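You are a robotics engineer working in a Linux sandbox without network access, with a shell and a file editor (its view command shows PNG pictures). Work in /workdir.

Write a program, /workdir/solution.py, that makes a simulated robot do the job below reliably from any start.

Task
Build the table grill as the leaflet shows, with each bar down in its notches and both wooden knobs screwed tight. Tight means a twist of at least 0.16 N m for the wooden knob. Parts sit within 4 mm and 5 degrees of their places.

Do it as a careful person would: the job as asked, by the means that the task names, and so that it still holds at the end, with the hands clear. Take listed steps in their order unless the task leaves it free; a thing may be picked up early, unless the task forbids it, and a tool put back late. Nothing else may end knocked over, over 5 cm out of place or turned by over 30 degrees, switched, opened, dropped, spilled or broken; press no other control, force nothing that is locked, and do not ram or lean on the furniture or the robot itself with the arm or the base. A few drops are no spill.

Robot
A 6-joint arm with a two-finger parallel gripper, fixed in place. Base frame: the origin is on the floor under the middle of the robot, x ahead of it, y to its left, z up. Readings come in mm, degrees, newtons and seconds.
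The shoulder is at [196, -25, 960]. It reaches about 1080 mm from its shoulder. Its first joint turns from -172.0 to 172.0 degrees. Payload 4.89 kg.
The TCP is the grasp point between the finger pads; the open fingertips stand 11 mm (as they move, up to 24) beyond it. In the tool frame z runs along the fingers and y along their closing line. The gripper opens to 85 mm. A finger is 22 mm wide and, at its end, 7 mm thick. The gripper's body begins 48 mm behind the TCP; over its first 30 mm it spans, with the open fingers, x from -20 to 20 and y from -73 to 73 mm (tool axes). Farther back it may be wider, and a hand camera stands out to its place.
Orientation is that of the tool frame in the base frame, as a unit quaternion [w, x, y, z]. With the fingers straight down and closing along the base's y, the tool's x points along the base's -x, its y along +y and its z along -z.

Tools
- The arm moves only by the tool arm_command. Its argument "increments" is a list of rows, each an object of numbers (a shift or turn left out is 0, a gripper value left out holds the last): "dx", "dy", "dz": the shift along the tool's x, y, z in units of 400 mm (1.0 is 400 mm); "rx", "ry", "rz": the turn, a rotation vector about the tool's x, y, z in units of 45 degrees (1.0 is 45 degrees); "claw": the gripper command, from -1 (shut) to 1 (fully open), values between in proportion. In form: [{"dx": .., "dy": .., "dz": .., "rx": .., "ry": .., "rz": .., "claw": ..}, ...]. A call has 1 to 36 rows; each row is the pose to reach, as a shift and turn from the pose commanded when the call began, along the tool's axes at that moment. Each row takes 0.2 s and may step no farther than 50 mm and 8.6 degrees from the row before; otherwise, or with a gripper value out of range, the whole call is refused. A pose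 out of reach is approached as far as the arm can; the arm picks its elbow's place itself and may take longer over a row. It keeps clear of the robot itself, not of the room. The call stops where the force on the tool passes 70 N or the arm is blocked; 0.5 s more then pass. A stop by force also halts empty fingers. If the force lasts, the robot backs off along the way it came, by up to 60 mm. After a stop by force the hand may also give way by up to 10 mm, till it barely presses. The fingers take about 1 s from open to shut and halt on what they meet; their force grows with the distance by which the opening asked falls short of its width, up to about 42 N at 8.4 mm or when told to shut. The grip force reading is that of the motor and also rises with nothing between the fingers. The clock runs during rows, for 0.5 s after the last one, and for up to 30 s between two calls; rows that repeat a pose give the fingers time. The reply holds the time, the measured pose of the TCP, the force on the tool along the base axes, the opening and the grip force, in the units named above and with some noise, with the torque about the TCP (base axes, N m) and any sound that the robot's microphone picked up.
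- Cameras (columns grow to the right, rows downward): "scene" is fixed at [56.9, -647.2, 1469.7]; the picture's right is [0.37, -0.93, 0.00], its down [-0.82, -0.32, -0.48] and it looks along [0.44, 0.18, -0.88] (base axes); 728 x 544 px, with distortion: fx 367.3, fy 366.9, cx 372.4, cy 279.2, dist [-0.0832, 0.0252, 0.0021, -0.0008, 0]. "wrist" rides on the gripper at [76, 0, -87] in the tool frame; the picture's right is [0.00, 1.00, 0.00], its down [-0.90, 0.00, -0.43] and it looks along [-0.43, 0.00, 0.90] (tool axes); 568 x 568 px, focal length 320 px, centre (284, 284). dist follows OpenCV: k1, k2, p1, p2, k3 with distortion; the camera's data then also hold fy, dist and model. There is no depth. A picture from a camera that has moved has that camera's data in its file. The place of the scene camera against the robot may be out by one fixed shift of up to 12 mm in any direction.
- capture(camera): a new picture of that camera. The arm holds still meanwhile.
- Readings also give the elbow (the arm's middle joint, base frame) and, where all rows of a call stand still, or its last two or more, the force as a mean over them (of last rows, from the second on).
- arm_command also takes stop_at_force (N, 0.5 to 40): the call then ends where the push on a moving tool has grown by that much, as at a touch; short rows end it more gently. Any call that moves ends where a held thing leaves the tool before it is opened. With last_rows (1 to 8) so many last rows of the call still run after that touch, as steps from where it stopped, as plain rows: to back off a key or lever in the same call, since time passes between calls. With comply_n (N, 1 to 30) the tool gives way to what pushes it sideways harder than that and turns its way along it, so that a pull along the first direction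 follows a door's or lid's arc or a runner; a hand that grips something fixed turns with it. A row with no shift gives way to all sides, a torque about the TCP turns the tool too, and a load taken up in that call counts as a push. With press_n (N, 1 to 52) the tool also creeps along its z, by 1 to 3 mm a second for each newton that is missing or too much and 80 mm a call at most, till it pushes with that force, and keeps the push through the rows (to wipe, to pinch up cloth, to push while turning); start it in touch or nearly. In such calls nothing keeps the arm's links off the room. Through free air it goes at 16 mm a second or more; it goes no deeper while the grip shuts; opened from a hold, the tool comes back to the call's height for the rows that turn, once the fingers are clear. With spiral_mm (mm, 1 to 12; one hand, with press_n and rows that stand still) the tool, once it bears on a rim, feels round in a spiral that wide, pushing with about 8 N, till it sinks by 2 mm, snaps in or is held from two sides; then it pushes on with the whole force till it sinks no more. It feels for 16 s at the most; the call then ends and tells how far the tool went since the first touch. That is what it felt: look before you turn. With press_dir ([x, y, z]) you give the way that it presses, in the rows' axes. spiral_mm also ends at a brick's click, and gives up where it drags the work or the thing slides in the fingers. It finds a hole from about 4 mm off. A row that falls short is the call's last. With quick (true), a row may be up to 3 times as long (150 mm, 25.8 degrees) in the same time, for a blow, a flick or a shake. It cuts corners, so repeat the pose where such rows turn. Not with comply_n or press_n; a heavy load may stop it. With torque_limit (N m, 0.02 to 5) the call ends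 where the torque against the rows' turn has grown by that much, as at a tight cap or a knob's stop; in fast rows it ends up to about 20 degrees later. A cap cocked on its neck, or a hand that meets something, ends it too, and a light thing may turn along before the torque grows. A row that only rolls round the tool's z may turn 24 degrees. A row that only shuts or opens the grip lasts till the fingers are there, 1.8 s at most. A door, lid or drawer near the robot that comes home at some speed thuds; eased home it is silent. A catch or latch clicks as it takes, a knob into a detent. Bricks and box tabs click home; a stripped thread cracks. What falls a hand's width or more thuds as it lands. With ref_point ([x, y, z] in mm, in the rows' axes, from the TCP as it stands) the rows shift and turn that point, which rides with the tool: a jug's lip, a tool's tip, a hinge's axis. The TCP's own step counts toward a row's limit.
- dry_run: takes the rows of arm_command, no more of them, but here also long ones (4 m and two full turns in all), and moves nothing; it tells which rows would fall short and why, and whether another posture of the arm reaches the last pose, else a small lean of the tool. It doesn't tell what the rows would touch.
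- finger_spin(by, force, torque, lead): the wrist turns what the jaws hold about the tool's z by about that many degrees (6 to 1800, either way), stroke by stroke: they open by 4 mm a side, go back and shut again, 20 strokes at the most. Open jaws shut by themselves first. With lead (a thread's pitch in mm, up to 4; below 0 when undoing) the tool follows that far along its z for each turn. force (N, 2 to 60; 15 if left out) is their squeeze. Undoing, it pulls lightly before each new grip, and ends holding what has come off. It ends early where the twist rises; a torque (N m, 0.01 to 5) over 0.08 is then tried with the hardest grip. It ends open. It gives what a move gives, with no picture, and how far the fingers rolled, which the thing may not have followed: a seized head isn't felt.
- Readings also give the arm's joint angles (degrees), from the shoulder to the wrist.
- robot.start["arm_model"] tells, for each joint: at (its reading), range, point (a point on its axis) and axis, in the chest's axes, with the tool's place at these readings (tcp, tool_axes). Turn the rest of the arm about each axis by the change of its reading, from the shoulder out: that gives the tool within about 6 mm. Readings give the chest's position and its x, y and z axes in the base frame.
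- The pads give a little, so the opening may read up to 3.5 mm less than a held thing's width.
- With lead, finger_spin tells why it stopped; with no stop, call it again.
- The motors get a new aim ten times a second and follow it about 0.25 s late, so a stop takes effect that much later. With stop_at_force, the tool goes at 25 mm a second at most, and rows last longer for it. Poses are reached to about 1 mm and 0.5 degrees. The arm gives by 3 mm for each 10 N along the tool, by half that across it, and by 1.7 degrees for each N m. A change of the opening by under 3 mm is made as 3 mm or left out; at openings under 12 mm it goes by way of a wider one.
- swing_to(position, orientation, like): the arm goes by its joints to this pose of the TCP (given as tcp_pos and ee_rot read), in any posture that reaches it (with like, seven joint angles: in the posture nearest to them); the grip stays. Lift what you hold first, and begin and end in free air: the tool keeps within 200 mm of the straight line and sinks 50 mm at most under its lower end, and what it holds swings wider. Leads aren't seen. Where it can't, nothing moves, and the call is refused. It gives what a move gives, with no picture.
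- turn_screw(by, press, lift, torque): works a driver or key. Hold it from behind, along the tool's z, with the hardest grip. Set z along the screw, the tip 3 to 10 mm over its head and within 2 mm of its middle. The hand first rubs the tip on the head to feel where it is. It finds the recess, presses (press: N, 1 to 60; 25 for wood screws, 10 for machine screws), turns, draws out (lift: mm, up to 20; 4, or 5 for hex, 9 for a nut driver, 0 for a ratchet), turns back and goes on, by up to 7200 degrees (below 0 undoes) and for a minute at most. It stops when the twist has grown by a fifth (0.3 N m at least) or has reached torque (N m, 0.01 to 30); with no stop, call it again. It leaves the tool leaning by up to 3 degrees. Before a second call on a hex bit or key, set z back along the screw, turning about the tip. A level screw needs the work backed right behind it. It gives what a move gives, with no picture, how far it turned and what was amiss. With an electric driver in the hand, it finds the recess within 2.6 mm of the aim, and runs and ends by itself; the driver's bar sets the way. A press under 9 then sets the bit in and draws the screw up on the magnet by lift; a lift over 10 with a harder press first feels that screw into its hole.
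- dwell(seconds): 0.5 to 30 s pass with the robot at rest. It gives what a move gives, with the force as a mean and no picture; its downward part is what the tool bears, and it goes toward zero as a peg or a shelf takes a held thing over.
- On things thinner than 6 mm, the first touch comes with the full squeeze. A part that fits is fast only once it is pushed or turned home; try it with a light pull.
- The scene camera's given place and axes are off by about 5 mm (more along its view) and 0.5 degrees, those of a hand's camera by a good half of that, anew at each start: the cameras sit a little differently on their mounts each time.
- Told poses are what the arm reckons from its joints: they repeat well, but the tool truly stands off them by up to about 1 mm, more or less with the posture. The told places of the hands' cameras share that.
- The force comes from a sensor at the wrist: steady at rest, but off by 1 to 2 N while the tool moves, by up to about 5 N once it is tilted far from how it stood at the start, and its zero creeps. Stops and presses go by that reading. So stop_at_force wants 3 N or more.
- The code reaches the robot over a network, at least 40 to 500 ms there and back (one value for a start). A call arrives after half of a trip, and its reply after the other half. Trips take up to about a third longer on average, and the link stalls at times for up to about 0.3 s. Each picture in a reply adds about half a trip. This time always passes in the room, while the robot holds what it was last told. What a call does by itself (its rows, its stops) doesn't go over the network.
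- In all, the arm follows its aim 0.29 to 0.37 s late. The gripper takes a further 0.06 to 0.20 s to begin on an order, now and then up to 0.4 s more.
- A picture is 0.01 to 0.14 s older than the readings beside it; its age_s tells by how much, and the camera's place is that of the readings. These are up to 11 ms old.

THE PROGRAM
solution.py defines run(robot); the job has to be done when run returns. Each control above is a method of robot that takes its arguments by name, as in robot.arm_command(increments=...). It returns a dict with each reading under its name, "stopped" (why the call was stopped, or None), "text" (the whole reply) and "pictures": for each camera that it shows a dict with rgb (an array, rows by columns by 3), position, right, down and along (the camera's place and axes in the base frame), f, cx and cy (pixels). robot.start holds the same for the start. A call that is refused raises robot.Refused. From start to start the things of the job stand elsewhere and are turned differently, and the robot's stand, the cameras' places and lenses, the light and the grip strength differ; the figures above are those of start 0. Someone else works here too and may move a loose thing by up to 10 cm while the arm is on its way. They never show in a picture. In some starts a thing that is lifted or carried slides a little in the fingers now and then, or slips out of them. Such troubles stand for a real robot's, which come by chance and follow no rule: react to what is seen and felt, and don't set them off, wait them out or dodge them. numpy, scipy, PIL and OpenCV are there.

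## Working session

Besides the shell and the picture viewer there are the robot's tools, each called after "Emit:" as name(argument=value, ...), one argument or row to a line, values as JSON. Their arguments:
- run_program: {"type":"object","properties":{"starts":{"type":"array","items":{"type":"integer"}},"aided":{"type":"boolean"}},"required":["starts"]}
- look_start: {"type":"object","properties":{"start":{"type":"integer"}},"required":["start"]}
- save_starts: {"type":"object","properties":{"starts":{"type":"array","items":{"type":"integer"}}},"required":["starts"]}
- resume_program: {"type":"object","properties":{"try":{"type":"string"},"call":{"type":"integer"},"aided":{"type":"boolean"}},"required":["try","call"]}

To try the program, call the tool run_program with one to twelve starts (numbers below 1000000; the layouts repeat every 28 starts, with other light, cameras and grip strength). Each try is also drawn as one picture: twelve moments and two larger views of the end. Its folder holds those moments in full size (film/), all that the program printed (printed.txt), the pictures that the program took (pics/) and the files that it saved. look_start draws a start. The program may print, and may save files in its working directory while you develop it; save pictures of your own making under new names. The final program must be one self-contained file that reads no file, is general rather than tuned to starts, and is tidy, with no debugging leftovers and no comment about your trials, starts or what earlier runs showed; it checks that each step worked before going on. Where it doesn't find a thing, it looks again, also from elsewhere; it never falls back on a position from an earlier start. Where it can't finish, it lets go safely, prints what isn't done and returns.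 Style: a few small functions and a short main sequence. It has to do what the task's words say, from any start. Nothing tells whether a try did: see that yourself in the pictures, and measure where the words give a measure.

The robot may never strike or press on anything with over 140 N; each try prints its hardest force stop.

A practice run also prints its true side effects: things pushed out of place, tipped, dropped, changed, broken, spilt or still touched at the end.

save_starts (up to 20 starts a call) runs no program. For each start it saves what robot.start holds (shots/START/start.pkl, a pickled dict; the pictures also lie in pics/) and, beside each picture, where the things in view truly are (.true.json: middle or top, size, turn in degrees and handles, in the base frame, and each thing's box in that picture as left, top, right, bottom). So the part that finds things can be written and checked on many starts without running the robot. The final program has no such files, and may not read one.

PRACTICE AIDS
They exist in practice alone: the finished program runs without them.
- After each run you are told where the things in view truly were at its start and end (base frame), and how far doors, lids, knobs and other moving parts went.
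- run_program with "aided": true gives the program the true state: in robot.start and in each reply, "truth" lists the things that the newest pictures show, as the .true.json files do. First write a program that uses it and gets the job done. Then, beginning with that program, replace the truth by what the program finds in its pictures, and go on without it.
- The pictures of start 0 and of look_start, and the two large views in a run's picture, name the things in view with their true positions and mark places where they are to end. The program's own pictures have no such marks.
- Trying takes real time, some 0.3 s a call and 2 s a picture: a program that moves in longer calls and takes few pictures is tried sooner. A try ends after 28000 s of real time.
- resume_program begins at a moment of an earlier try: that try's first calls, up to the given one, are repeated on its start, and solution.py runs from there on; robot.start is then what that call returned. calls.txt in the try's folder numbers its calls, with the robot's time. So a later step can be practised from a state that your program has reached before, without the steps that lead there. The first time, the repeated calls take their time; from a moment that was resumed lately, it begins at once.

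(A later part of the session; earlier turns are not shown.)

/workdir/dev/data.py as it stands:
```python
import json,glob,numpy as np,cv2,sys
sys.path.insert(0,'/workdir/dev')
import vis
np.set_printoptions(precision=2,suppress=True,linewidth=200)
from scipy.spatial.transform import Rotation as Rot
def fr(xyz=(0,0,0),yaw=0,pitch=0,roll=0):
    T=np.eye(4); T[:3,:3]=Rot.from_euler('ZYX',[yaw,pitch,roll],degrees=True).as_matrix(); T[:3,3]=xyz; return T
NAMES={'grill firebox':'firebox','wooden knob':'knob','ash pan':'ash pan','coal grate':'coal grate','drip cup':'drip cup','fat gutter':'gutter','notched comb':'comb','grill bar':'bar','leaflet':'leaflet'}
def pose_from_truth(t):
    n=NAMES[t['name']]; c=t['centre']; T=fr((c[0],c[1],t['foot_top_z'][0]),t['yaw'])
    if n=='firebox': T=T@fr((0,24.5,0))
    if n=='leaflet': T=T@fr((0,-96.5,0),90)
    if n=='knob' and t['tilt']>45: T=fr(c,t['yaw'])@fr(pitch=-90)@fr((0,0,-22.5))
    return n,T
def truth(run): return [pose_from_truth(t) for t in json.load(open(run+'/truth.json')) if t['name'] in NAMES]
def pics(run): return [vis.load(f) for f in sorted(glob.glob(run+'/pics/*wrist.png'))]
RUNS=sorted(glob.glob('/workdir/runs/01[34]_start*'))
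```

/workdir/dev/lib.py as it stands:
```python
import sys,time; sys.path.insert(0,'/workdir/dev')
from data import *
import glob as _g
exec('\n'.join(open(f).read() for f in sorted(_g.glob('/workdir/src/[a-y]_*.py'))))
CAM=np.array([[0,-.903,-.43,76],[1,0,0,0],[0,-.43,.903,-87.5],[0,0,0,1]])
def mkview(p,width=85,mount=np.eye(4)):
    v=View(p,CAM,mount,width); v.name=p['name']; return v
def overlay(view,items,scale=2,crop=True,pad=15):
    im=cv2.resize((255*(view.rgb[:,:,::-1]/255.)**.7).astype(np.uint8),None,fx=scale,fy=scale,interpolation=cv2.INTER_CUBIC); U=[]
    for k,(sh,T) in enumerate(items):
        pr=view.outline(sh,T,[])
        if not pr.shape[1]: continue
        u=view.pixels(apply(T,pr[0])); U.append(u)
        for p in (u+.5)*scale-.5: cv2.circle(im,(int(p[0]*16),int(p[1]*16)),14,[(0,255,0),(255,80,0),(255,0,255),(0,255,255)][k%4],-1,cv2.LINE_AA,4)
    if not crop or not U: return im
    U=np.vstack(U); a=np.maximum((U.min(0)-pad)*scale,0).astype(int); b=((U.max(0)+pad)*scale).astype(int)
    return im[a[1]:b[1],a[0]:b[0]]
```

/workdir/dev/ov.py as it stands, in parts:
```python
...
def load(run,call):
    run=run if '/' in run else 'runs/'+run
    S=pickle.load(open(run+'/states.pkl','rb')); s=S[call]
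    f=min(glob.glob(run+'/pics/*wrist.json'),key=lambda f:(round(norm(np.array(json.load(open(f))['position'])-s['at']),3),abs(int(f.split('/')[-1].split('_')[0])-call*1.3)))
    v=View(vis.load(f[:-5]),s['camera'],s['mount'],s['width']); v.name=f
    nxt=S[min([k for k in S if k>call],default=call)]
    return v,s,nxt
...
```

```bash
cd /workdir; cat src/f_bench.py src/g_hands.py src/z_main.py
```

```text
# ---------------------------------------------------------------- finding things

TABLE = 750
LYING = frame((0, 0, 16), pitch=-90) @ frame((0, 0, -22.5))
RESTS = {"knob": [LYING, frame()], "comb": [frame((0, 0, 6))], "bar": [frame((0, 0, 30))]}
COUNTS = {"ash pan": 1, "coal grate": 1, "gutter": 1, "bar": 6, "comb": 2, "knob": 2, "drip cup": 1}
HOLDERS = {"bar": "rack", "comb": "stand"}
PROOF = {"firebox": 0.55, "leaflet": 0.55, "ash pan": 0.55, "coal grate": 0.55, "gutter": 0.55, "bar": 0.5, "comb": 0.42, "knob": 0.42, "drip cup": 0.55}


class Mishap(Exception):
    """A step went wrong and is worth another try."""


class Bench:
    """The robot and what it knows of the table. A thing with a seat is built into the firebox."""

    def __init__(self, robot):
        self.robot, self.arm = robot, Arm(robot)
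        self.camera = inv(self.arm.pose) @ camera_pose(robot.start["pictures"]["wrist"])
        self.mount, self.level = np.eye(4), TABLE
        self.box, self.things, self.held, self.ground = None, [], None, np.zeros((0, 2))

    def add(self, name, pose):
        self.things.append(SimpleNamespace(name=name, pose=pose, seat=None, grip=None))
        return self.things[-1]

    def loose(self, name):
        return [thing for thing in self.things if thing.name == name and thing.seat is None]

    def others(self, *things):
        """The shapes and poses of all but the given things."""
        for thing in self.things:
            if thing.seat is not None:
                thing.pose = self.box.pose @ thing.seat
            elif thing is self.held:
                thing.pose = self.arm.pose @ thing.grip
        return [(SHAPES[thing.name], thing.pose) for thing in self.things if all(thing is not one for one in things)]

    def hiding(self, thing):
        """The shapes and poses of the things that may hide parts of this one."""
        return [(shape, T) for shape, T in self.others(thing)
                if shape not in (SHAPES["rack"], SHAPES["stand"]) and norm(T[:2, 3] - thing.pose[:2, 3]) < 300]

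    def obstacles(self, *things):
        return np.vstack([apply(T, shape.skin) for shape, T in self.others(self.held, *things)])

    def travel(self, goal, width=None):
        """Goes to a pose at carrying height, on the robot's side of the leaflet and above all parts."""
        start, goal = self.arm.aim, drawn_in(goal)
        carried = hand(85).points if self.held is None else np.r_[hand(85).points, apply(self.held.grip, SHAPES[self.held.name].points)]
        limit = 780 if len(line(start, goal, 50, 10)) > 3 else np.inf
        for height in range(0, 200, 20):
            A, B = (drawn_in(raised(outward(T, min(limit - radius(T), 0)), height)) for T in (start, goal))
            way = swing(A, B)
            if min(apply(T, carried)[:, 2].min() for T in way) > self.level + 125:
                break
        if not self.arm.follow([*line(start, A), *way, *line(B, goal)], width):
            raise Mishap("the arm was stopped on its way")

    def look(self, goal=None):
        if goal is not None:
            self.travel(goal, None if self.held else 85)
        picture = self.robot.capture(camera="wrist")["pictures"]["wrist"]
        return View(picture, self.camera, self.mount, self.arm.reply["opening"])

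    def look_at(self, T, turn=0, distance=300):
        """A picture with T in its middle, taken from the robot's side or, with a turn, from round the corner."""
        spot = (*T[:2, 3], self.level + 25)
        tilt = np.clip((radius(T) - 880) / 6, 0, 25) * (turn == 0)
        return self.look(tool(spot, bearing(T) + turn, tilt) @ frame(-apply(self.camera, (0, 0, distance))))


def overlaps(shape, T, others):
    """Whether, seen from above, the shape at T shares much of its ground with one of the others."""
    ground = apply(T, shape.points[::3]) * (1, 1, 0)
    return any(other.hides(apply(inv(pose), ground), apply(inv(pose), (*T[:2, 3], 1e5)), 4).mean() > 0.3
               for other, pose in others if norm(pose[:2, 3] - T[:2, 3]) < 250)


def find(bench, name, views, centre, reach, known, count=1):
    """The poses of up to count things of this name that the views show apart from the known ones, surest first."""
    shape, found = SHAPES[name], []
    leeway = {"firebox": (20, 20, 0, 0, 0, 6), "knob": (10, 10, 0, 0, 0, 25), "comb": (20, 20, 0, 0, 0, 4)}
    for rest in RESTS.get(name, [frame()]):
        rough = (s for s in sightings(name, raised(rest, bench.level), views, centre, reach) if not overlaps(shape, s[0], known))
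        for (T, colour), turn in product(islice(rough, count + 6), (0, 180) if name == "firebox" else (0,)):
            T, edges = fit(shape, T @ frame(yaw=turn), views, leeway.get(name, (12, 12, 0, 0, 0, 4)))
            found += [(edges + colour / 2, T)] if edges > PROOF[name] else []
    poses = []
    for _, T in sorted(found, key=lambda entry: -entry[0]):
        poses += [] if overlaps(shape, T, [*known, *((shape, P) for P in poses)]) else [T]
    return poses[:count]


def find_firebox(bench):
    """Finds the firebox, and from all round it the table's height and the camera's true seat."""
    shape, rest = SHAPES["firebox"], frame((0, 0, bench.level))
    for turn in (0, -30, 30):
        ahead = frame((*SHOULDER[:2], bench.level), turn)
        views = [bench.look(ahead @ tool((560, 0, 380), 0, 20))]
        T, colour = next(iter(sightings("firebox", rest, views, apply(ahead, (800, 0, 0)), 600)), (None, 0))
        if colour > 0.4:
            views += [bench.look(frame(T[:3, 3], bearing(T)) @ tool(*pose)) for pose in (
                ((-20, -30, 270), 90, 0), ((-130, 0, 210), 0, 22), ((-20, 30, 270), -90, 0), ((-90, 110, 230), -120, -25))]
            T = sightings("firebox", rest, views, T[:3, 3], 300)[0][0]
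            rough = [fit(shape, T @ frame(yaw=yaw), views, (25, 25, 0, 0, 0, 8))[0] for yaw in (0, 180)]
            edges, T, mount = max((calibrate(shape, T, views) for T in rough), key=lambda result: result[0])
            if edges > PROOF["firebox"]:
                bench.box, bench.mount, bench.level = bench.add("firebox", T), mount, T[2, 3]
                return
    raise Mishap("the firebox wasn't found")


def find_leaflet(bench, views):
    """Notes the leaflet if it stands behind the firebox, where it could be in the hand's way."""
    behind = frame(bench.box.pose[:3, 3], bearing(bench.box.pose))
    guesses = [behind @ frame((x, y, 0), yaw) for x, y, yaw in product((130, 190, 250), range(-180, 181, 60), (-15, 10))]
    T, edges = max((fit(SHAPES["leaflet"], T, views, (35, 35, 0, 0, 0, 14), T) for T in guesses), key=lambda result: result[1])
    if edges > PROOF["leaflet"]:
        bench.add("leaflet", T)


def survey(bench, side=1):
    """Sweeps the camera over the table and notes every loose part, the parts' holders and the leaflet."""
    middle = frame((*SHOULDER[:2], bench.level), bearing(bench.box.pose))
    views = [bench.look(middle @ tool((480, 0, 330), 0, 15))]
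    views += [bench.look(middle @ frame(yaw=step - 9 + 9 * side) @ frame((out, 0, 380), pitch=(640 - out) / 14) @ tool((0, 0, 0), 90 * side))
              for step, out in ((-44, 780), (-34, 640), (-24, 800), (-12, 640), (0, 800), (12, 660), (22, 800), (33, 800))]
    bench.things = [thing for thing in bench.things if thing.name in ("firebox", "leaflet") or thing.seat is not None]
    if not bench.loose("leaflet"):
        find_leaflet(bench, views)
    for name, count in COUNTS.items():
        count -= sum(thing.name == name for thing in bench.things)
        for T in find(bench, name, views, bench.box.pose[:3, 3], 800, bench.others(), count) if count else []:
            bench.ground = np.r_[bench.ground, apply(bench.add(name, T).pose, SHAPES[name].points)[:, :2]]
    for name, holder in HOLDERS.items():
        if poses := [thing.pose for thing in bench.loose(name)]:
            T = poses[0].copy()
            T[:3, 3] = *np.mean(poses, 0)[:2, 3], bench.level
            bench.add(holder, T)


def locate(bench, name):
    """The next loose part of this name, seen from nearby. If it isn't where it was, the table is searched anew."""
    for side in (1, -1, 1):
        for thing in sorted(bench.loose(name), key=lambda thing: norm(thing.pose[:2, 3] - bench.box.pose[:2, 3]))[:1]:
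            views = [bench.look_at(thing.pose)]
            for T in find(bench, name, views, thing.pose[:3, 3], 300, bench.hiding(thing)):
                if norm(T[:3, 3] - thing.pose[:3, 3]) < 8:
                    thing.pose = T
                    return thing
        survey(bench, side)
    raise Mishap(f"no {name} was found")


def see_firebox(bench, views):
    """Updates the firebox's pose from the views, or from new ones if it has been moved."""
    box = bench.box
    T, edges = fit(SHAPES["firebox"], box.pose, views, (4, 4, 0.3, 0, 0, 1.5), others=bench.hiding(box))
    if edges < 0.45:
        raise Mishap("the firebox has moved")
    box.pose = T

# ---------------------------------------------------------------- handling

def reach_for(bench, thing, g, T):
    """Comes down to the hand pose T, put right by a last look at the thing, and shuts the jaws on it."""
    arm = bench.arm
    bench.travel(over(T, bench.level), g.opening)
    arm.move(raised(T, LIFT))
    leeway = (4, 4, 0.5, 0, 0, 8 if thing.name == "knob" else 2)
    pose, edges = fit(SHAPES[thing.name], thing.pose, [bench.look()], leeway, others=bench.hiding(thing))
    if edges < 0.25:
        raise Mishap(f"the {thing.name} has moved")
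    T, thing.pose = pose @ inv(thing.pose) @ T, pose
    if not arm.feel(raised(T, LIFT - 5), raised(T, 5), T):
        raise Mishap(f"the hand met something above the {thing.name}")
    if abs(arm.grip(0) + 1 - g.width) > 3.5:
        raise Mishap(f"the jaws missed the {thing.name}")


def take(bench, thing, g, T):
    reach_for(bench, thing, g, T)
    arm = bench.arm
    bench.held, thing.grip, thing.seat = thing, inv(g.pose), None
    arm.follow([*line(arm.aim, raised(arm.aim, LIFT), 10), *line(raised(arm.aim, LIFT), over(arm.aim, bench.level))])


def see_grip(bench, g, view):
    """Updates where the held part sits in the jaws."""
    thing = bench.held
    if bench.arm.reply["opening"] < g.width - 3.8:
        bench.held = None
        raise Mishap(f"the {thing.name} has slipped out")
    axes = view.tcp @ frame((0, 0, fingertip(g.width) - 8))
    T, _ = fit(SHAPES[thing.name], view.tcp @ thing.grip, [view], (5, 0.3, 5, 0.5, 5, 0.5), axes)
    thing.grip = inv(view.tcp) @ T


def let_go(bench, width):
    arm = bench.arm
    arm.grip(width)
    bench.held = None
    arm.follow(line(arm.aim, raised(arm.aim, LIFT), 10))


def put(bench, g, seat):
    """Lowers the held part into its seat by sight and feel, and lets go once it is all the way down."""
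    arm, thing, lift = bench.arm, bench.held, lift_of(seat)
    T = bench.box.pose @ seat @ inv(thing.grip)
    bench.travel(over(T, bench.level))
    for _ in range(3):
        arm.move(raised(T, lift))
        view = bench.look()
        see_grip(bench, g, view)
        see_firebox(bench, [view])
        T = bench.box.pose @ seat @ inv(thing.grip)
        arm.feel(raised(T, lift - 4), raised(T, 14), raised(T, -5), force=4)
        if arm.pose[2, 3] > T[2, 3] + 3:
            arm.follow([arm.aim] * 2, press_n=6, spiral_mm=4, press_dir=(-arm.aim[2, :3]).tolist())
            arm.note(arm.reply, 1)
        if arm.pose[2, 3] < T[2, 3] + 3:
            return let_go(bench, g.opening)
        arm.move(raised(arm.aim, 12))
    raise Mishap(f"the {thing.name} won't go down")


def set_down(bench, g, T):
    """Lowers the held part till it stands on something, with the hand at about T."""
    arm, thing = bench.arm, bench.held
    bench.travel(over(T, bench.level))
    arm.move(raised(T, LIFT))
    arm.feel(raised(T, 10), raised(T, -6))
    thing.pose = arm.pose @ thing.grip
    let_go(bench, g.opening)
    arm.move(over(arm.aim, bench.level))


def free_places(bench, thing):
    """Poses on the known part of the table, well in reach, where the thing would lie clear of all else."""
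    rim, taken = ConvexHull(bench.ground).equations, bench.obstacles(thing)[::3, :2]
    rest = raised(RESTS.get(thing.name, [frame()])[0], bench.level)
    places = []
    for step, out, yaw in product(range(-45, 46, 3), range(560, 861, 30), range(0, 360, 45)):
        T = frame((*SHOULDER[:2], 0), bearing(bench.box.pose) + step) @ frame((out, 0, 0), yaw) @ rest
        points = apply(T, SHAPES[thing.name].points[::15])[:, :2]
        if (points @ rim[:, :2].T + rim[:, 2]).max() < 0 and (room := cdist(points, taken).min()) > 15:
            places.append((norm(T[:2, 3] - thing.pose[:2, 3]) / 10 - min(room, 70), T))
    return [T for _, T in sorted(places, key=lambda place: place[0])]


def bring_nearer(bench, thing, seat):
    """Lays a part that can't go to its seat in one grasp where it can. If need be, the jaws come askew and turn it."""
    name, obstacles = thing.name, bench.obstacles(thing)
    for skew, place in product((0, 10, 20, 30), free_places(bench, thing)[:24]):
        way = plan(name, [thing.pose @ frame(yaw=yaw) for yaw in {skew, -skew}], [place], LIFT, obstacles, bench.level)
        if way and plan_seating(name, place, bench.box.pose, seat, obstacles, bench.level):
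            take(bench, thing, way[0], way[1])
            return set_down(bench, way[0], way[2])
    raise Mishap(f"the {name} can't be grasped")


def misfit(bench, thing, views):
    """How far the views show a built-in part from its seat (mm, degrees), and how sure that is."""
    shape, goal = SHAPES[thing.name], bench.box.pose @ thing.seat
    T, edges = fit(shape, goal, views, (4, 4, 4, 3, 3, 3), others=bench.hiding(thing))
    off = unscrew(inv(frame(shape.middle)) @ inv(goal) @ T @ frame(shape.middle))
    return off, edges


def tighten(bench, knob):
    """Screws down a knob that stands on its stud, and proves the twist."""
    arm, g = bench.arm, GRASPS["knob"][0]
    knob.pose = bench.box.pose @ knob.seat
    options = [knob.pose @ turn @ g.pose for turn in turns("knob")]
    T = min(options, key=lambda T: approach_cost(T, g.opening, LIFT, bench.obstacles(knob), bench.level))
    reach_for(bench, knob, g, T)
    for _ in range(6):
        reply = bench.robot.finger_spin(by=1080, force=20, lead=1.25, torque=0.25)
        arm.note(reply, 1)
        if "torque asked for" in reply["text"]:
            break
    arm.grip(0)
    arm.follow([arm.aim @ frame(yaw=k) for k in range(2, 40, 2)], torque_limit=0.25)
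    twist = arm.reply["moment"][2]
    knob.seat = frame((knob.seat[0, 3], 0, 66))
    let_go(bench, g.opening)


def in_reach(box):
    """Whether the hand can work upright at both studs, and nearly so at the combs and the gutter."""
    spots = [((-158, 0, 150), 0), ((158, 0, 150), 0), ((0, -97, 150), 5), ((0, 50, 170), 5)]
    return all(joints(tool(apply(box, spot), bearing(box), lean)) is not None for spot, lean in spots)


def nearer_place(bench):
    """The closest pose for the firebox that has all seats in reach and leaves room round the loose things, or None."""
    box, best, result = bench.box, np.inf, None
    others = np.vstack([apply(thing.pose, SHAPES[thing.name].points[::2])[:, :2] for thing in bench.things
                        if thing is not box and thing.seat is None and thing.name != "stand"])
    for yaw, way in product(range(-24, 25, 4), range(-45, 46, 15)):
        shifts = (frame(apply(frame(yaw=bearing(box.pose) + way), (-length, 0, 0))) for length in range(0, 200, 3))
        T = next((T for shift in shifts if in_reach(outward(T := shift @ box.pose @ frame(yaw=yaw), 6))), None)
        if T is not None:
            gaps = [cdist(apply(P, SHAPES["firebox"].points[::4])[:, :2], others).min() for P in line(box.pose, T, 20)]
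            cost = norm(T[:3, 3] - box.pose[:3, 3]) + abs(yaw) / 2 - min(gaps[-1], 35)
            if min(gaps) > 8 and cost < best:
                best, result = cost, T
    return result


def draw_firebox(bench):
    """If seats are out of reach, slides the firebox nearer by its wall, where the table is free for that."""
    box, arm, g = bench.box, bench.arm, GRASPS["firebox"][0]
    if in_reach(outward(box.pose, 2)) or (goal := nearer_place(bench)) is None:
        return
    options = [box.pose @ frame(yaw=yaw) @ g.pose @ frame(yaw=flip) for yaw in (0, 180) for flip in (0, 180)]
    T = min(options, key=lambda T: radius(T) + approach_cost(T, g.opening, LIFT, bench.obstacles(), bench.level))
    reach_for(bench, box, g, T)
    grip = inv(arm.aim) @ box.pose
    arm.follow(line(arm.aim, goal @ inv(grip), 4, 1.5), stop_at_force=25)
    box.pose = frame((*(arm.aim @ grip)[:2, 3], bench.level), unscrew(arm.aim @ grip)[5])
    let_go(bench, g.opening)
    arm.move(over(arm.aim, bench.level))
    box.pose, _ = fit(SHAPES["firebox"], box.pose, [bench.look_at(box.pose)], (15, 15, 0, 0, 0, 8), others=bench.hiding(box))


def bring(bench, name, seat):
    """Takes the next part of this name to its seat."""
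    thing = locate(bench, name)
    way = plan_seating(name, thing.pose, bench.box.pose, seat, bench.obstacles(thing), bench.level)
    if way is None:
        bring_nearer(bench, thing, seat)
        raise Mishap(f"the {name} had to be laid nearer")
    g, start, goal = way
    take(bench, thing, g, start)
    try:
        put(bench, g, inv(bench.box.pose) @ goal @ inv(g.pose))
    except Mishap:
        if bench.held:
            bench.arm.move(over(bench.arm.aim, bench.level))
            set_down(bench, g, start)
        raise
    thing.seat = seat
    misfit(bench, thing, [bench.look()])
    bench.arm.move(over(bench.arm.aim, bench.level))
    return thing


def build_in(bench, name, seat):
    draw_firebox(bench)
    thing = next((thing for thing in bench.things if thing.seat is seat), None) or bring(bench, name, seat)
    if name == "knob":
        tighten(bench, thing)
        bench.arm.move(over(bench.arm.aim, bench.level))
    view = bench.look_at(bench.box.pose)
    see_firebox(bench, [view])
    misfit(bench, thing, [view])


def run(robot):
    bench = Bench(robot)
    find_firebox(bench)
    survey(bench)
    for name, seat in STEPS:
        for _ in range(4):
            try:
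                build_in(bench, name, seat)
                break
            except Mishap as mishap:
                if bench.arm.width == 0:
                    bench.arm.grip(bench.arm.reply["opening"] + 14)
                bench.arm.move(over(bench.arm.aim, bench.level))
        else:
            return print("Not done:", name)
```

```bash
cd /workdir; cat dev/log.py dev/ov.py dev/sub.py dev/ex8.py; ls runs | tail -30
```

```text
# ---- dev logging
import time as _time, pickle as _pickle, json as _json
np.set_printoptions(precision=1,suppress=True,linewidth=200)
_f=open('log.txt','w',buffering=1); _S=SimpleNamespace(n=0,t=0,truth=[],depth=0,bench=None,pic=0,w=85,states={})
_NAMES={'grill firebox':'firebox','wooden knob':'knob','fat gutter':'gutter','notched comb':'comb','grill bar':'bar'}
def _log(*a): print(f'{_S.n:3d} {_S.t:4.0f}',*a,file=_f)
_g=open('brief.txt','w',buffering=1)
def _b(x): _g.write(x+' '); _g.flush()
def _v(v): return ','.join('%.0f'%x for x in np.round(v)+0.)
def _nm(sh): return next((k for k,v in SHAPES.items() if v is sh),'?')
def _true(name,T):
    c=apply(T,SHAPES[name].middle); L=[t for t in _S.truth if _NAMES.get(t['name'],t['name'])==name]
    if not L: return ''
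    t=min(L,key=lambda t:norm(c-t['centre'])); return f"true{np.array(t['centre'])-c} tilt{t['tilt']}"
class _R:
    def __init__(s,r): s.r=r; s.start=r.start; s.Refused=r.Refused
    def __getattr__(s,k):
        fn=getattr(s.r,k)
        def call(**a):
            r=fn(**a); _S.n+=1; _S.t=r.get('time',_S.t)
            if k=='capture':
                _S.truth=r.get('truth',[])
                if _S.bench: _S.states[_S.n]=dict(width=_S.bench.arm.reply['opening'],box=None if _S.bench.box is None else _S.bench.box.pose,things=[(t.name,t.pose,t.seat,t.grip if t is _S.bench.held else None) for t in _S.bench.things],mount=_S.bench.mount,camera=_S.bench.camera,level=_S.bench.level,truth=_S.truth,at=r['pictures']['wrist']['position']); _pickle.dump(_S.states,open('states.pkl','wb'))
            else:
                extra={x:v for x,v in a.items() if x not in('increments','press_dir','force','lead')}
                odd=[l for l in r['text'].split('\n') if any(w in l for w in('sound','reach','heard','left the'))]
                if extra or r['stopped'] or odd or (k=='arm_command' and len(a['increments'])==2 and abs(r['opening']-_S.w)>1): _log('   ',k[:6],*(f'{x[:6]}={v}' for x,v in extra.items()),np.array(r['tcp_pos']),'F',np.array(r['wrist_force']),'Mz',r['moment'][2],'w',r['opening'],(r['stopped'] or '')[11:40],*[o[:200] for o in odd],*[x[-22:] for x in r['text'].split('\n') if 'first touch' in x])
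            if 'spiral_mm' in a: _b('SP'+''.join(x.split(':')[1].replace(' ','') for x in r['text'].split('\n') if 'first touch' in x))
            if 'torque_limit' in a: _b(f"Mz{r['moment'][2]}")
            if k!='capture' and odd: _b(f'[{_S.n} '+odd[0][:60]+']')
            if k!='capture' and r['stopped'] and not extra: _b(f'[{_S.n} '+r['stopped'][:70]+']')
            _S.w=r.get('opening',_S.w)
            return r
        return call
_fit=fit; _plan=plan
def fit(shape,T,views,leeway,axes=None,others=()):
    P,e=_fit(shape,T,views,leeway,axes,others)
    if not _S.depth:
        A=frame(apply(T,shape.middle)) if axes is None else axes
        _log('  fit',_nm(shape),f'{e:.2f}',unscrew(inv(A)@P@inv(T)@A),'hand' if axes is not None else '',_true(_nm(shape),P))
        d=unscrew(inv(A)@P@inv(T)@A); k='H' if axes is not None else 'B' if _nm(shape)=='firebox' else 'V' if leeway[3] else 'f'
        _b(f'{k}{e*100:.0f}'+(f'({_v(d)})' if norm(d[:3])>2.5 or abs(d[3:5]).max()>3 else ''))
    return P,e
def _wrap(name,quiet=False,show=None):
    fn=globals()[name]
    def w(*a,**k):
        if name=='build_in': _b(f'\n{_S.n} {a[1].split()[-1]}:')
        if name in('bring_nearer','set_down','survey','tighten'): _b(name[:7].upper())
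        if not show: _log(name,*[x if isinstance(x,str) else getattr(x,'name','') for x in a[1:]])
        _S.depth+=quiet; t=_time.process_time()
        try: r=fn(*a,**k)
        except Mishap as m:
            if not getattr(m,'told',0): m.told=1; _b(f'!!{_S.n} {m}'); _log('!! MISHAP',name,m)
            raise
        finally: _S.depth-=quiet
        if show and not _S.depth: _log(name,show(r,*a),f'cpu{_time.process_time()-t:.0f}')
        return r
    globals()[name]=w
_lean=lambda T:'%.0f'%np.degrees(np.arccos(-T[2,2]*.99999))
_wrap('find',True,lambda r,b,n,*a:n+' '+' '.join(_true(n,T) for T in r))
_wrap('survey',True,lambda r,b,*a:' '.join(t.name[:4]+str(t.pose[:2,3].round().astype(int)) for t in b.things))
_wrap('plan',False,lambda r,n,*a:_b('noplan' if r is None else f'L{_lean(r[1])}>{_lean(r[2])}') or f'{n} none' if r is None else f'{n} w{r[0].width} at{r[0].pose[:3,3]} lean {_lean(r[1])}>{_lean(r[2])} q6 {joints(r[1])[5]:.0f}>{joints(r[2])[5]:.0f} goal z {r[2][2,3]:.1f}')
for _n in _WRAP if '_WRAP' in globals() else ('build_in','put','tighten','reach_for','bring_nearer','set_down','locate'):
    if _n in globals() and _n not in('see_firebox','see_grip','draw_firebox'): _wrap(_n)
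_bn=bring_nearer
def bring_nearer(*a):
    global plan
    p=plan; plan=_plan
    try: return _bn(*a)
    finally: plan=p
_lg=let_go
def let_go(bench,w):
    if bench.held:
        z=(inv(bench.box.pose)@bench.arm.pose@bench.held.grip)[2,3]; _log('  let go at z',round(z,1)); _b(f'z{z:.1f}')
    return _lg(bench,w)
_init=Bench.__init__
def _i(s,r): _init(s,r); _S.bench=s
Bench.__init__=_i
_run=run
def run(robot):
    try: _run(_R(robot))
    finally: _b(f'\nEND {_S.n} t{_S.t:.0f} cpu{_time.process_time():.0f}\n'); _log('END cpu',round(_time.process_time()))
# usage: ov.py scale cols run:call[:names][:full] ...   overlays the state known after that capture
from lib import *
import pickle
def load(run,call):
    run=run if '/' in run else 'runs/'+run
    S=pickle.load(open(run+'/states.pkl','rb')); s=S[call]
    f=min(glob.glob(run+'/pics/*wrist.json'),key=lambda f:(round(norm(np.array(json.load(open(f))['position'])-s['at']),3),abs(int(f.split('/')[-1].split('_')[0])-call*1.3)))
    v=View(vis.load(f[:-5]),s['camera'],s['mount'],s['width']); v.name=f
    nxt=S[min([k for k in S if k>call],default=call)]
    return v,s,nxt
if __name__=='__main__':
    ims=[]
    for a in sys.argv[3:]:
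        run,call,*rest=a.split(':'); v,s,nxt=load(run,int(call)); names=rest[0].split(',') if rest else []
        items=[]
        for i,(n,T,seat,grip) in enumerate(s['things']):
            if n.split()[-1] not in names: continue
            if i<len(nxt['things']) and nxt['things'][i][0]==n:
                if grip is not None and nxt['things'][i][3] is not None: grip=nxt['things'][i][3]
                if grip is None and seat is None and nxt['things'][i][2] is None and nxt['things'][i][3] is None: T=nxt['things'][i][1]
            items.append((SHAPES[n],v.tcp@grip if grip is not None else nxt['box']@seat if seat is not None else T))
        im=overlay(v,items,float(sys.argv[1]),crop=len(rest)==1 and bool(items)); cv2.putText(im,f'{run[9:]}:{call}',(4,16),0,.5,(0,255,255),1); ims.append(im)
    cv2.imwrite('dev/t.png',vis.stack(ims,int(sys.argv[2])))
def sub(f,a,b):
    f='/workdir/src/'+f if '/' not in f else f
    s=open(f).read(); assert a in s,(f,a); open(f,'w').write(s.replace(a,b,1))
def cut(f,a,b,new):
    f='/workdir/src/'+f if '/' not in f else f
    s=open(f).read(); i=s.index(a); j=s.index(b,i) if b else len(s); open(f,'w').write(s[:i]+new+s[j:])

def run(robot):
    np.set_printoptions(precision=1,suppress=True,linewidth=200)
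    a=Arm(robot); f=open('log.txt','w',buffering=1)
    B=frame((756.9,-163.0,780),-92)
    for play,dx,tilt in ((6,0,0),(3.5,0,0),(3.5,1,0),(3.5,-1,0),(8,0,0),(4,0,15)):
        g=grasp((dx,0,4),24.4,play,90,tilt); T=B@g.pose
        a.follow([a.aim],60); a.move(raised(T,40),g.opening); a.move(raised(T,30)); ok=a.feel(T,force=3)
        print(play,dx,tilt,ok,'tip',apply(inv(B)@a.pose,(0,0,fingertip(g.opening))),a.reply['wrist_force'],a.reply['opening'],file=f)
        a.move(raised(T,40))
    robot.capture(camera='wrist')
013_start5
014_start10
014_start12
014_start18
014_start21
014_start22
014_start26
014_start4
014_start6
015_start2
016_start0
016_start1
016_start10
016_start12
016_start16
016_start18
016_start20
016_start22
016_start26
016_start4
016_start5
016_start6
017_start10
017_start18
018_start10
019_start10
019_start18
020_start10
020_start18
021_start10
```

```bash
cd /workdir; ls runs/020_start10 runs/020_start10/film; ls runs/021_start10 runs/021_start10/pics; cat runs/020_start10/brief.txt; ls start0/pics shots/0 shots/0/pics; python3 -c "
import json
for t in json.load(open('shots/10/pics/000_scene.true.json')) if True else []: print(t)
" | head -40
```

```text
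runs/020_start10:
brief.txt
calls.txt
film
film.png
log.txt
pics
printed.txt
solution.py
states.pkl

runs/020_start10/film:
00_0s.png
01_32s.png
02_82s.png
03_113s.png
04_169s.png
05_202s.png
06_277s.png
07_445s.png
08_616s.png
09_799s.png
10_941s.png
11_1153s.png
runs/021_start10:
calls.txt
film
film.png
log.txt
pics
printed.txt
solution.py

runs/021_start10/pics:
406_wrist.json
406_wrist.png
B61 B72(-2,-2,0,0,0,2) SURVEY 
28 knob: f3(-4,-5,0,0,0,8) !!33 the knob has moved 
34 knob: SURVEY noplan BRING_N f68 SET_DOW z15.3 !!68 the knob had to be laid nearer 
69 knob: SURVEY f64 H75(0,0,2,0,4,0) B83 SP[-0.7,0.6,-8.6] z70.9 V87(-1,1,-2,1,0,-1) TIGHTEN f71 Mz-0.3 B78 V63 
121 knob: noplan BRING_N f59 SET_DOW z15.3 !!135 the knob had to be laid nearer 
136 knob: f59 H66 B85 SP[-0.3,-2.0,-8.4] z71.7 V67 TIGHTEN f70 Mz-0.28 B78 V59 
168 pan: f84 H86 B78 z32.6 V83 B80 V84(2,1,3,1,1,1) 
186 grate: f84 H74 B76 z53.2 V67 B77 V57 
204 cup: f88 H71 B79 z28.7 V84(-1,0,3,0,0,0) B78 V92 
222 gutter: f87 H80(-4,0,9,0,0,0) B76 z64.7 V81(0,6,0,-1,-1,-1) B75 V80(1,-1,1,2,-5,0) 
240 comb: f81 H59 B78 SP[-0.2,-1.7,-6.1] z59.9 V71(0,0,5,0,1,0) B74 V54 
259 comb: f79 H59(4,0,-5,0,-6,1) B75 SP[0.5,1.1,-0.6] H63(1,0,-3,0,-4,0) B75 SP[-1.1,0.8,-0.2] H74(0,0,4,0,-3,0) B75 SP[3.6,1.8,-0.6] !!283 the comb won't go down SET_DOW z21.5 
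291 comb: SURVEY f50(-3,-1,0,0,0,0) H56 B75 SP[0.2,-1.7,-5.9] z64.8 V67(-1,2,1,0,0,0) B71 V56 
330 bar: f85 !!336 the hand met something above the bar 
337 bar: f83 !!343 the hand met something above the bar 
344 bar: f85 !!350 the hand met something above the bar 
351 bar: f85 !!357 the hand met something above the bar 
END 358 t1153 cpu118
 shots/0:
pics
start.pkl

shots/0/pics:
000_scene.json
000_scene.png
000_scene.true.json
000_wrist.json
000_wrist.png
000_wrist.true.json

start0/pics:
000_scene.json
000_scene.png
000_wrist.json
000_wrist.png
time_s
things
```

View /workdir/start0/pics/000_scene.png

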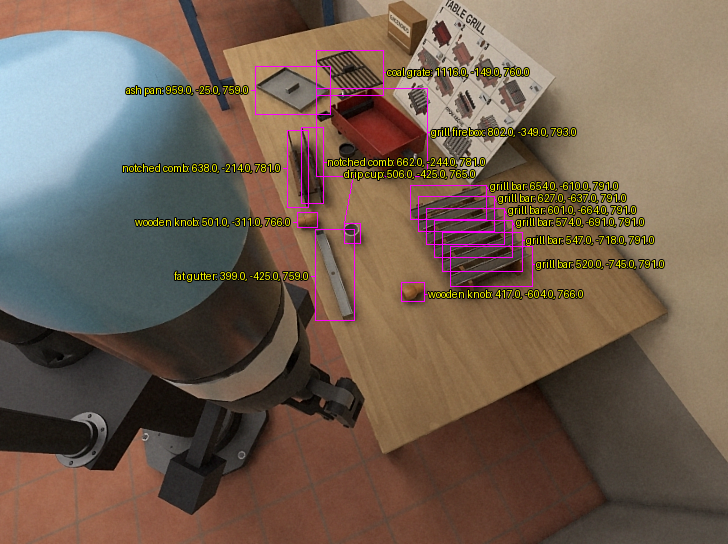

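```bash
cd /workdir; python3 -c "
import json
for t in json.load(open('shots/10/pics/000_scene.true.json'))['things']: print(t)
" | cut -c1-300 | head -20; cat runs/021_start10/log.txt; ls runs/020_start10/pics | tail -24; cat dev/lib.py
```

```text
{'name': 'grill firebox', 'centre': [731.0, 100.0, 793.0], 'size': [344.0, 189.0, 86.0], 'yaw': -90.0, 'tilt': 0, 'foot_top_z': [750.0, 836.0], 'box': [448, 239, 561, 300]}
{'name': 'ash pan', 'centre': [618.0, 436.0, 759.0], 'size': [200.0, 129.0, 19.0], 'yaw': 122.0, 'tilt': 0, 'foot_top_z': [750.0, 769.0], 'box': [354, 279, 438, 341]}
{'name': 'coal grate', 'centre': [834.0, 425.0, 760.0], 'size': [226.0, 130.0, 21.0], 'yaw': -76.0, 'tilt': 0, 'foot_top_z': [750.0, 771.0], 'box': [358, 239, 435, 277]}
{'name': 'notched comb', 'centre': [530.0, 166.0, 781.0], 'size': [252.0, 4.0, 51.0], 'yaw': -83.0, 'tilt': 0, 'foot_top_z': [756.0, 807.0], 'box': [453, 318, 546, 338]}
{'name': 'notched comb', 'centre': [568.0, 170.0, 781.0], 'size': [252.0, 4.0, 51.0], 'yaw': -83.0, 'tilt': 0, 'foot_top_z': [756.0, 807.0], 'box': [449, 306, 540, 327]}
{'name': 'grill bar', 'centre': [758.0, -126.0, 791.0], 'size': [24.0, 190.0, 23.0], 'yaw': -92.0, 'tilt': 0, 'foot_top_z': [780.0, 803.0], 'box': [558, 244, 590, 290]}
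{'name': 'grill bar', 'centre': [757.0, -164.0, 791.0], 'size': [24.0, 190.0, 23.0], 'yaw': -92.0, 'tilt': 0, 'foot_top_z': [780.0, 803.0], 'box': [569, 244, 602, 290]}
{'name': 'grill bar', 'centre': [756.0, -202.0, 791.0], 'size': [24.0, 190.0, 23.0], 'yaw': -92.0, 'tilt': 0, 'foot_top_z': [780.0, 803.0], 'box': [580, 245, 614, 291]}
{'name': 'grill bar', 'centre': [755.0, -240.0, 791.0], 'size': [24.0, 190.0, 23.0], 'yaw': -92.0, 'tilt': 0, 'foot_top_z': [780.0, 803.0], 'box': [590, 245, 627, 291]}
{'name': 'grill bar', 'centre': [753.0, -278.0, 791.0], 'size': [24.0, 190.0, 23.0], 'yaw': -92.0, 'tilt': 0, 'foot_top_z': [780.0, 803.0], 'box': [601, 245, 640, 292]}
{'name': 'grill bar', 'centre': [752.0, -316.0, 791.0], 'size': [24.0, 190.0, 23.0], 'yaw': -92.0, 'tilt': 0, 'foot_top_z': [780.0, 803.0], 'box': [612, 246, 651, 292]}
{'name': 'drip cup', 'centre': [560.0, -19.0, 765.0], 'size': [36.0, 36.0, 31.0], 'yaw': -170.0, 'tilt': 0, 'foot_top_z': [750.0, 781.0], 'box': [552, 314, 570, 331]}
{'name': 'fat gutter', 'centre': [553.0, -234.0, 759.0], 'size': [227.0, 22.0, 19.0], 'yaw': 87.0, 'tilt': 0, 'foot_top_z': [750.0, 769.0], 'box': [592, 318, 676, 334]}
{'name': 'wooden knob', 'centre': [907.0, -313.0, 766.0], 'size': [32.0, 32.0, 45.0], 'yaw': 136.0, 'tilt': 90, 'foot_top_z': [750.0, 782.0], 'box': [595, 237, 607, 249]}
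{'name': 'wooden knob', 'centre': [619.0, -129.0, 766.0], 'size': [32.0, 32.0, 45.0], 'yaw': 63.0, 'tilt': 90, 'foot_top_z': [750.0, 782.0], 'box': [579, 300, 599, 313]}
{'name': 'comb stand', 'centre': [549.0, 168.0, 758.0], 'size': [150.0, 66.0, 17.0], 'yaw': -83.0, 'tilt': 0, 'foot_top_z': [750.0, 767.0], 'box': [466, 318, 526, 343]}
6 0 0 False tip [-0.1  0.1 17.2] [-0.7, -0.1, 0.6] 30.8
3.5 0 0 False tip [ 0.   0.3 17. ] [-0.4, 0.7, 0.4] 27.5
3.5 1 0 False tip [ 1.2  0.2 15.1] [-0.5, -0.4, -0.1] 27.3
3.5 -1 0 False tip [-0.7  0.1 20.6] [-0.2, 0.3, -0.1] 27.5
8 0 0 False tip [ 0.3  0.7 17.4] [-0.5, -0.4, 0.3] 32.8
4 0 15 False tip [-0.2 -0.6 18.6] [-1.2, 0.7, 0.0] 28.8
354_wrist.json
354_wrist.png
360_wrist.json
360_wrist.png
365_wrist.json
365_wrist.png
369_wrist.json
369_wrist.png
371_wrist.json
371_wrist.png
374_wrist.json
374_wrist.png
378_wrist.json
378_wrist.png
381_wrist.json
381_wrist.png
385_wrist.json
385_wrist.png
388_wrist.json
388_wrist.png
392_wrist.json
392_wrist.png
395_wrist.json
395_wrist.png
import sys,time; sys.path.insert(0,'/workdir/dev')
from data import *
import glob as _g
exec('\n'.join(open(f).read() for f in sorted(_g.glob('/workdir/src/[a-y]_*.py'))))
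CAM=np.array([[0,-.903,-.43,76],[1,0,0,0],[0,-.43,.903,-87.5],[0,0,0,1]])
def mkview(p,width=85,mount=np.eye(4)):
    v=View(p,CAM,mount,width); v.name=p['name']; return v
def overlay(view,items,scale=2,crop=True,pad=15):
    im=cv2.resize((255*(view.rgb[:,:,::-1]/255.)**.7).astype(np.uint8),None,fx=scale,fy=scale,interpolation=cv2.INTER_CUBIC); U=[]
    for k,(sh,T) in enumerate(items):
        pr=view.outline(sh,T,[])
        if not pr.shape[1]: continue
        u=view.pixels(apply(T,pr[0])); U.append(u)
        for p in (u+.5)*scale-.5: cv2.circle(im,(int(p[0]*16),int(p[1]*16)),14,[(0,255,0),(255,80,0),(255,0,255),(0,255,255)][k%4],-1,cv2.LINE_AA,4)
    if not crop or not U: return im
    U=np.vstack(U); a=np.maximum((U.min(0)-pad)*scale,0).astype(int); b=((U.max(0)+pad)*scale).astype(int)
    return im[a[1]:b[1],a[0]:b[0]]
```

View /workdir/runs/021_start10/pics/406_wrist.png

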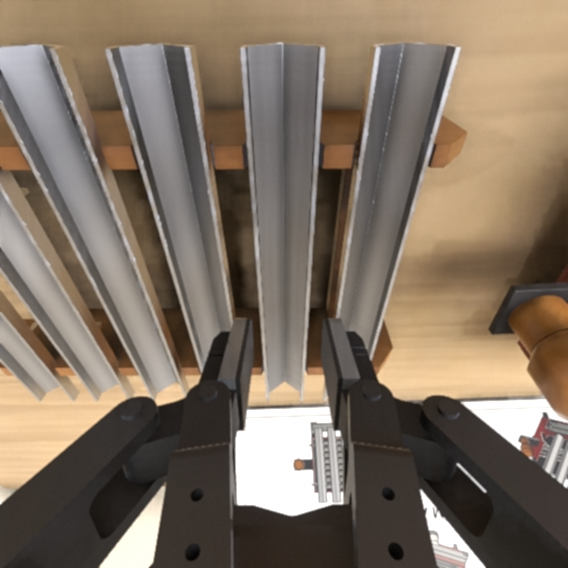

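```bash
cd /workdir; tail -42 runs/020_start10/log.txt | cut -c1-200; tail -30 runs/021_start10/calls.txt | cut -c1-250
```

```text
322 1083   fit comb 0.56 [-1.9  0.5 -1.6 -0.1  0.4  0.4] hand true[ 0.6  0.6 -1.9] tilt0
322 1083   fit firebox 0.75 [0.2 0.9 0.1 0.  0.  0.4]  true[  0.2  -1.2 -13.2] tilt0
323 1088     arm_co stop_a=4 [804.2 107.7 886.1] F [-0.1 -1.6 -2.3] Mz -0.06 w 4.0 row 19: the force on the tool
324 1092     arm_co press_=6 spiral=4 [804.8 105.6 878.8] F [-0.5 -0.5 -1.9] Mz 0.0 w 4.0 row 3: it sank and bears agai uch: [0.2, -1.7, -5.9]
324 1092   let go at z 64.8
325 1094     arm_co [804.8 105.6 878.8] F [-0.7 -0.5 -0.1] Mz 0.01 w 14.1 
327 1096   fit comb 0.67 [-0.8  2.5  0.9 -0.1  0.5 -0.2]  true[ 0.5 -3.7 -1.5] tilt0
330 1102   fit firebox 0.71 [ 0.6 -0.4 -0.3 -0.   0.  -0. ]  true[ -0.4  -0.8 -12.9] tilt0
330 1102   fit comb 0.56 [ 0.3  0.3 -0.3  0.2 -1.  -0. ]  true[-1.2 -1.1 -0. ] tilt0
330 1102 build_in bar 
330 1102 locate bar
332 1105 find bar true[-0.4 -0.8 -4.2] tilt0 cpu0
332 1105 plan bar w24.4 at[ 0.  24.1 32.1] lean 10>7 q6 -17>4 goal z 874.8 cpu0
332 1105 reach_for bar  
335 1110   fit bar 0.85 [-0.4  0.2  0.7  0.   0.  -0. ]  true[-0.1 -1.  -4.9] tilt0
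336 1114     arm_co stop_a=5 [ 783.  -125.   817.1] F [-1.   2.2  0.9] Mz 0.01 w 30.4 row 14: the force on the tool
336 1114 !! MISHAP reach_for the hand met something above the bar
337 1116 build_in bar 
337 1116 locate bar
339 1118 find bar true[-0.5 -0.9 -4.2] tilt0 cpu1
339 1118 plan bar w24.4 at[ 0.  24.1 32.1] lean 10>7 q6 -17>4 goal z 874.8 cpu0
339 1118 reach_for bar  
342 1123   fit bar 0.83 [-0.4 -0.3  0.6  0.   0.  -0.1]  true[-0.  -0.6 -4.8] tilt0
343 1126     arm_co stop_a=5 [ 782.4 -126.7  820.8] F [-0.4  0.   0.1] Mz 0.01 w 30.8 row 11: the force on the tool
343 1126 !! MISHAP reach_for the hand met something above the bar
344 1128 build_in bar 
344 1128 locate bar
346 1130 find bar true[-0.3 -0.7 -4.2] tilt0 cpu1
346 1130 plan bar w24.4 at[ 0.  24.1 32.1] lean 10>7 q6 -17>4 goal z 874.8 cpu0
346 1130 reach_for bar  
349 1136   fit bar 0.85 [-0.4 -0.   0.5  0.   0.   0. ]  true[ 0.1 -0.7 -4.7] tilt0
350 1139     arm_co stop_a=5 [ 782.6 -125.4  818.9] F [-0.7 -0.3  0.1] Mz -0.01 w 30.4 row 12: the force on the tool
350 1139 !! MISHAP reach_for the hand met something above the bar
351 1141 build_in bar 
351 1141 locate bar
353 1143 find bar true[-0.1 -0.6 -4.2] tilt0 cpu0
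353 1143 plan bar w24.4 at[ 0.  24.1 32.1] lean 10>7 q6 -17>4 goal z 874.8 cpu0
353 1143 reach_for bar  
356 1148   fit bar 0.85 [-0.3  0.3  0.7  0.   0.  -0. ]  true[ 0.2 -0.8 -4.9] tilt0
357 1152     arm_co stop_a=5 [ 782.1 -126.3  820.6] F [-0.9 -0.4  0.5] Mz 0.0 w 30.8 row 11: the force on the tool
357 1152 !! MISHAP reach_for the hand met something above the bar
358 1153 END cpu 118
336 1113.8 s arm_command
337 1115.0 s arm_command
338 1118.6 s arm_command
339 1119.8 s arm_command
340 1121.6 s arm_command
341 1122.8 s arm_command
342 1124.0 s arm_command
343 1127.5 s arm_command
344 1128.7 s arm_command
345 1130.3 s arm_command
346 1131.5 s arm_command
347 1132.7 s arm_command
348 1136.5 s arm_command
349 1137.7 s arm_command
350 1139.5 s arm_command
351 1140.7 s arm_command
352 1141.9 s arm_command
353 1144.9 s arm_command
354 1146.1 s arm_command
355 1147.9 s arm_command
356 1149.1 s arm_command
357 1150.3 s arm_command
358 1153.9 s arm_command
359 1155.1 s arm_command
360 1156.7 s arm_command
361 1158.1 s arm_command
362 1159.3 s arm_command
363 1163.0 s arm_command
364 1164.2 s arm_command
365 1164.3 s capture
```

```bash
cd /workdir; export OMP_NUM_THREADS=1; cat > dev/f1.py <<'E'
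from lib import *
im=cv2.imread('runs/021_start10/pics/406_wrist.png')
a=im[300:470,160:410].astype(np.float32)/255
a=(255*np.clip(a*2.2,0,1)**.8).astype(np.uint8)
cv2.imwrite('dev/t.png',cv2.resize(a,None,fx=4,fy=4,interpolation=cv2.INTER_CUBIC))
E
python3 dev/f1.py
```

```text
(no output)
```

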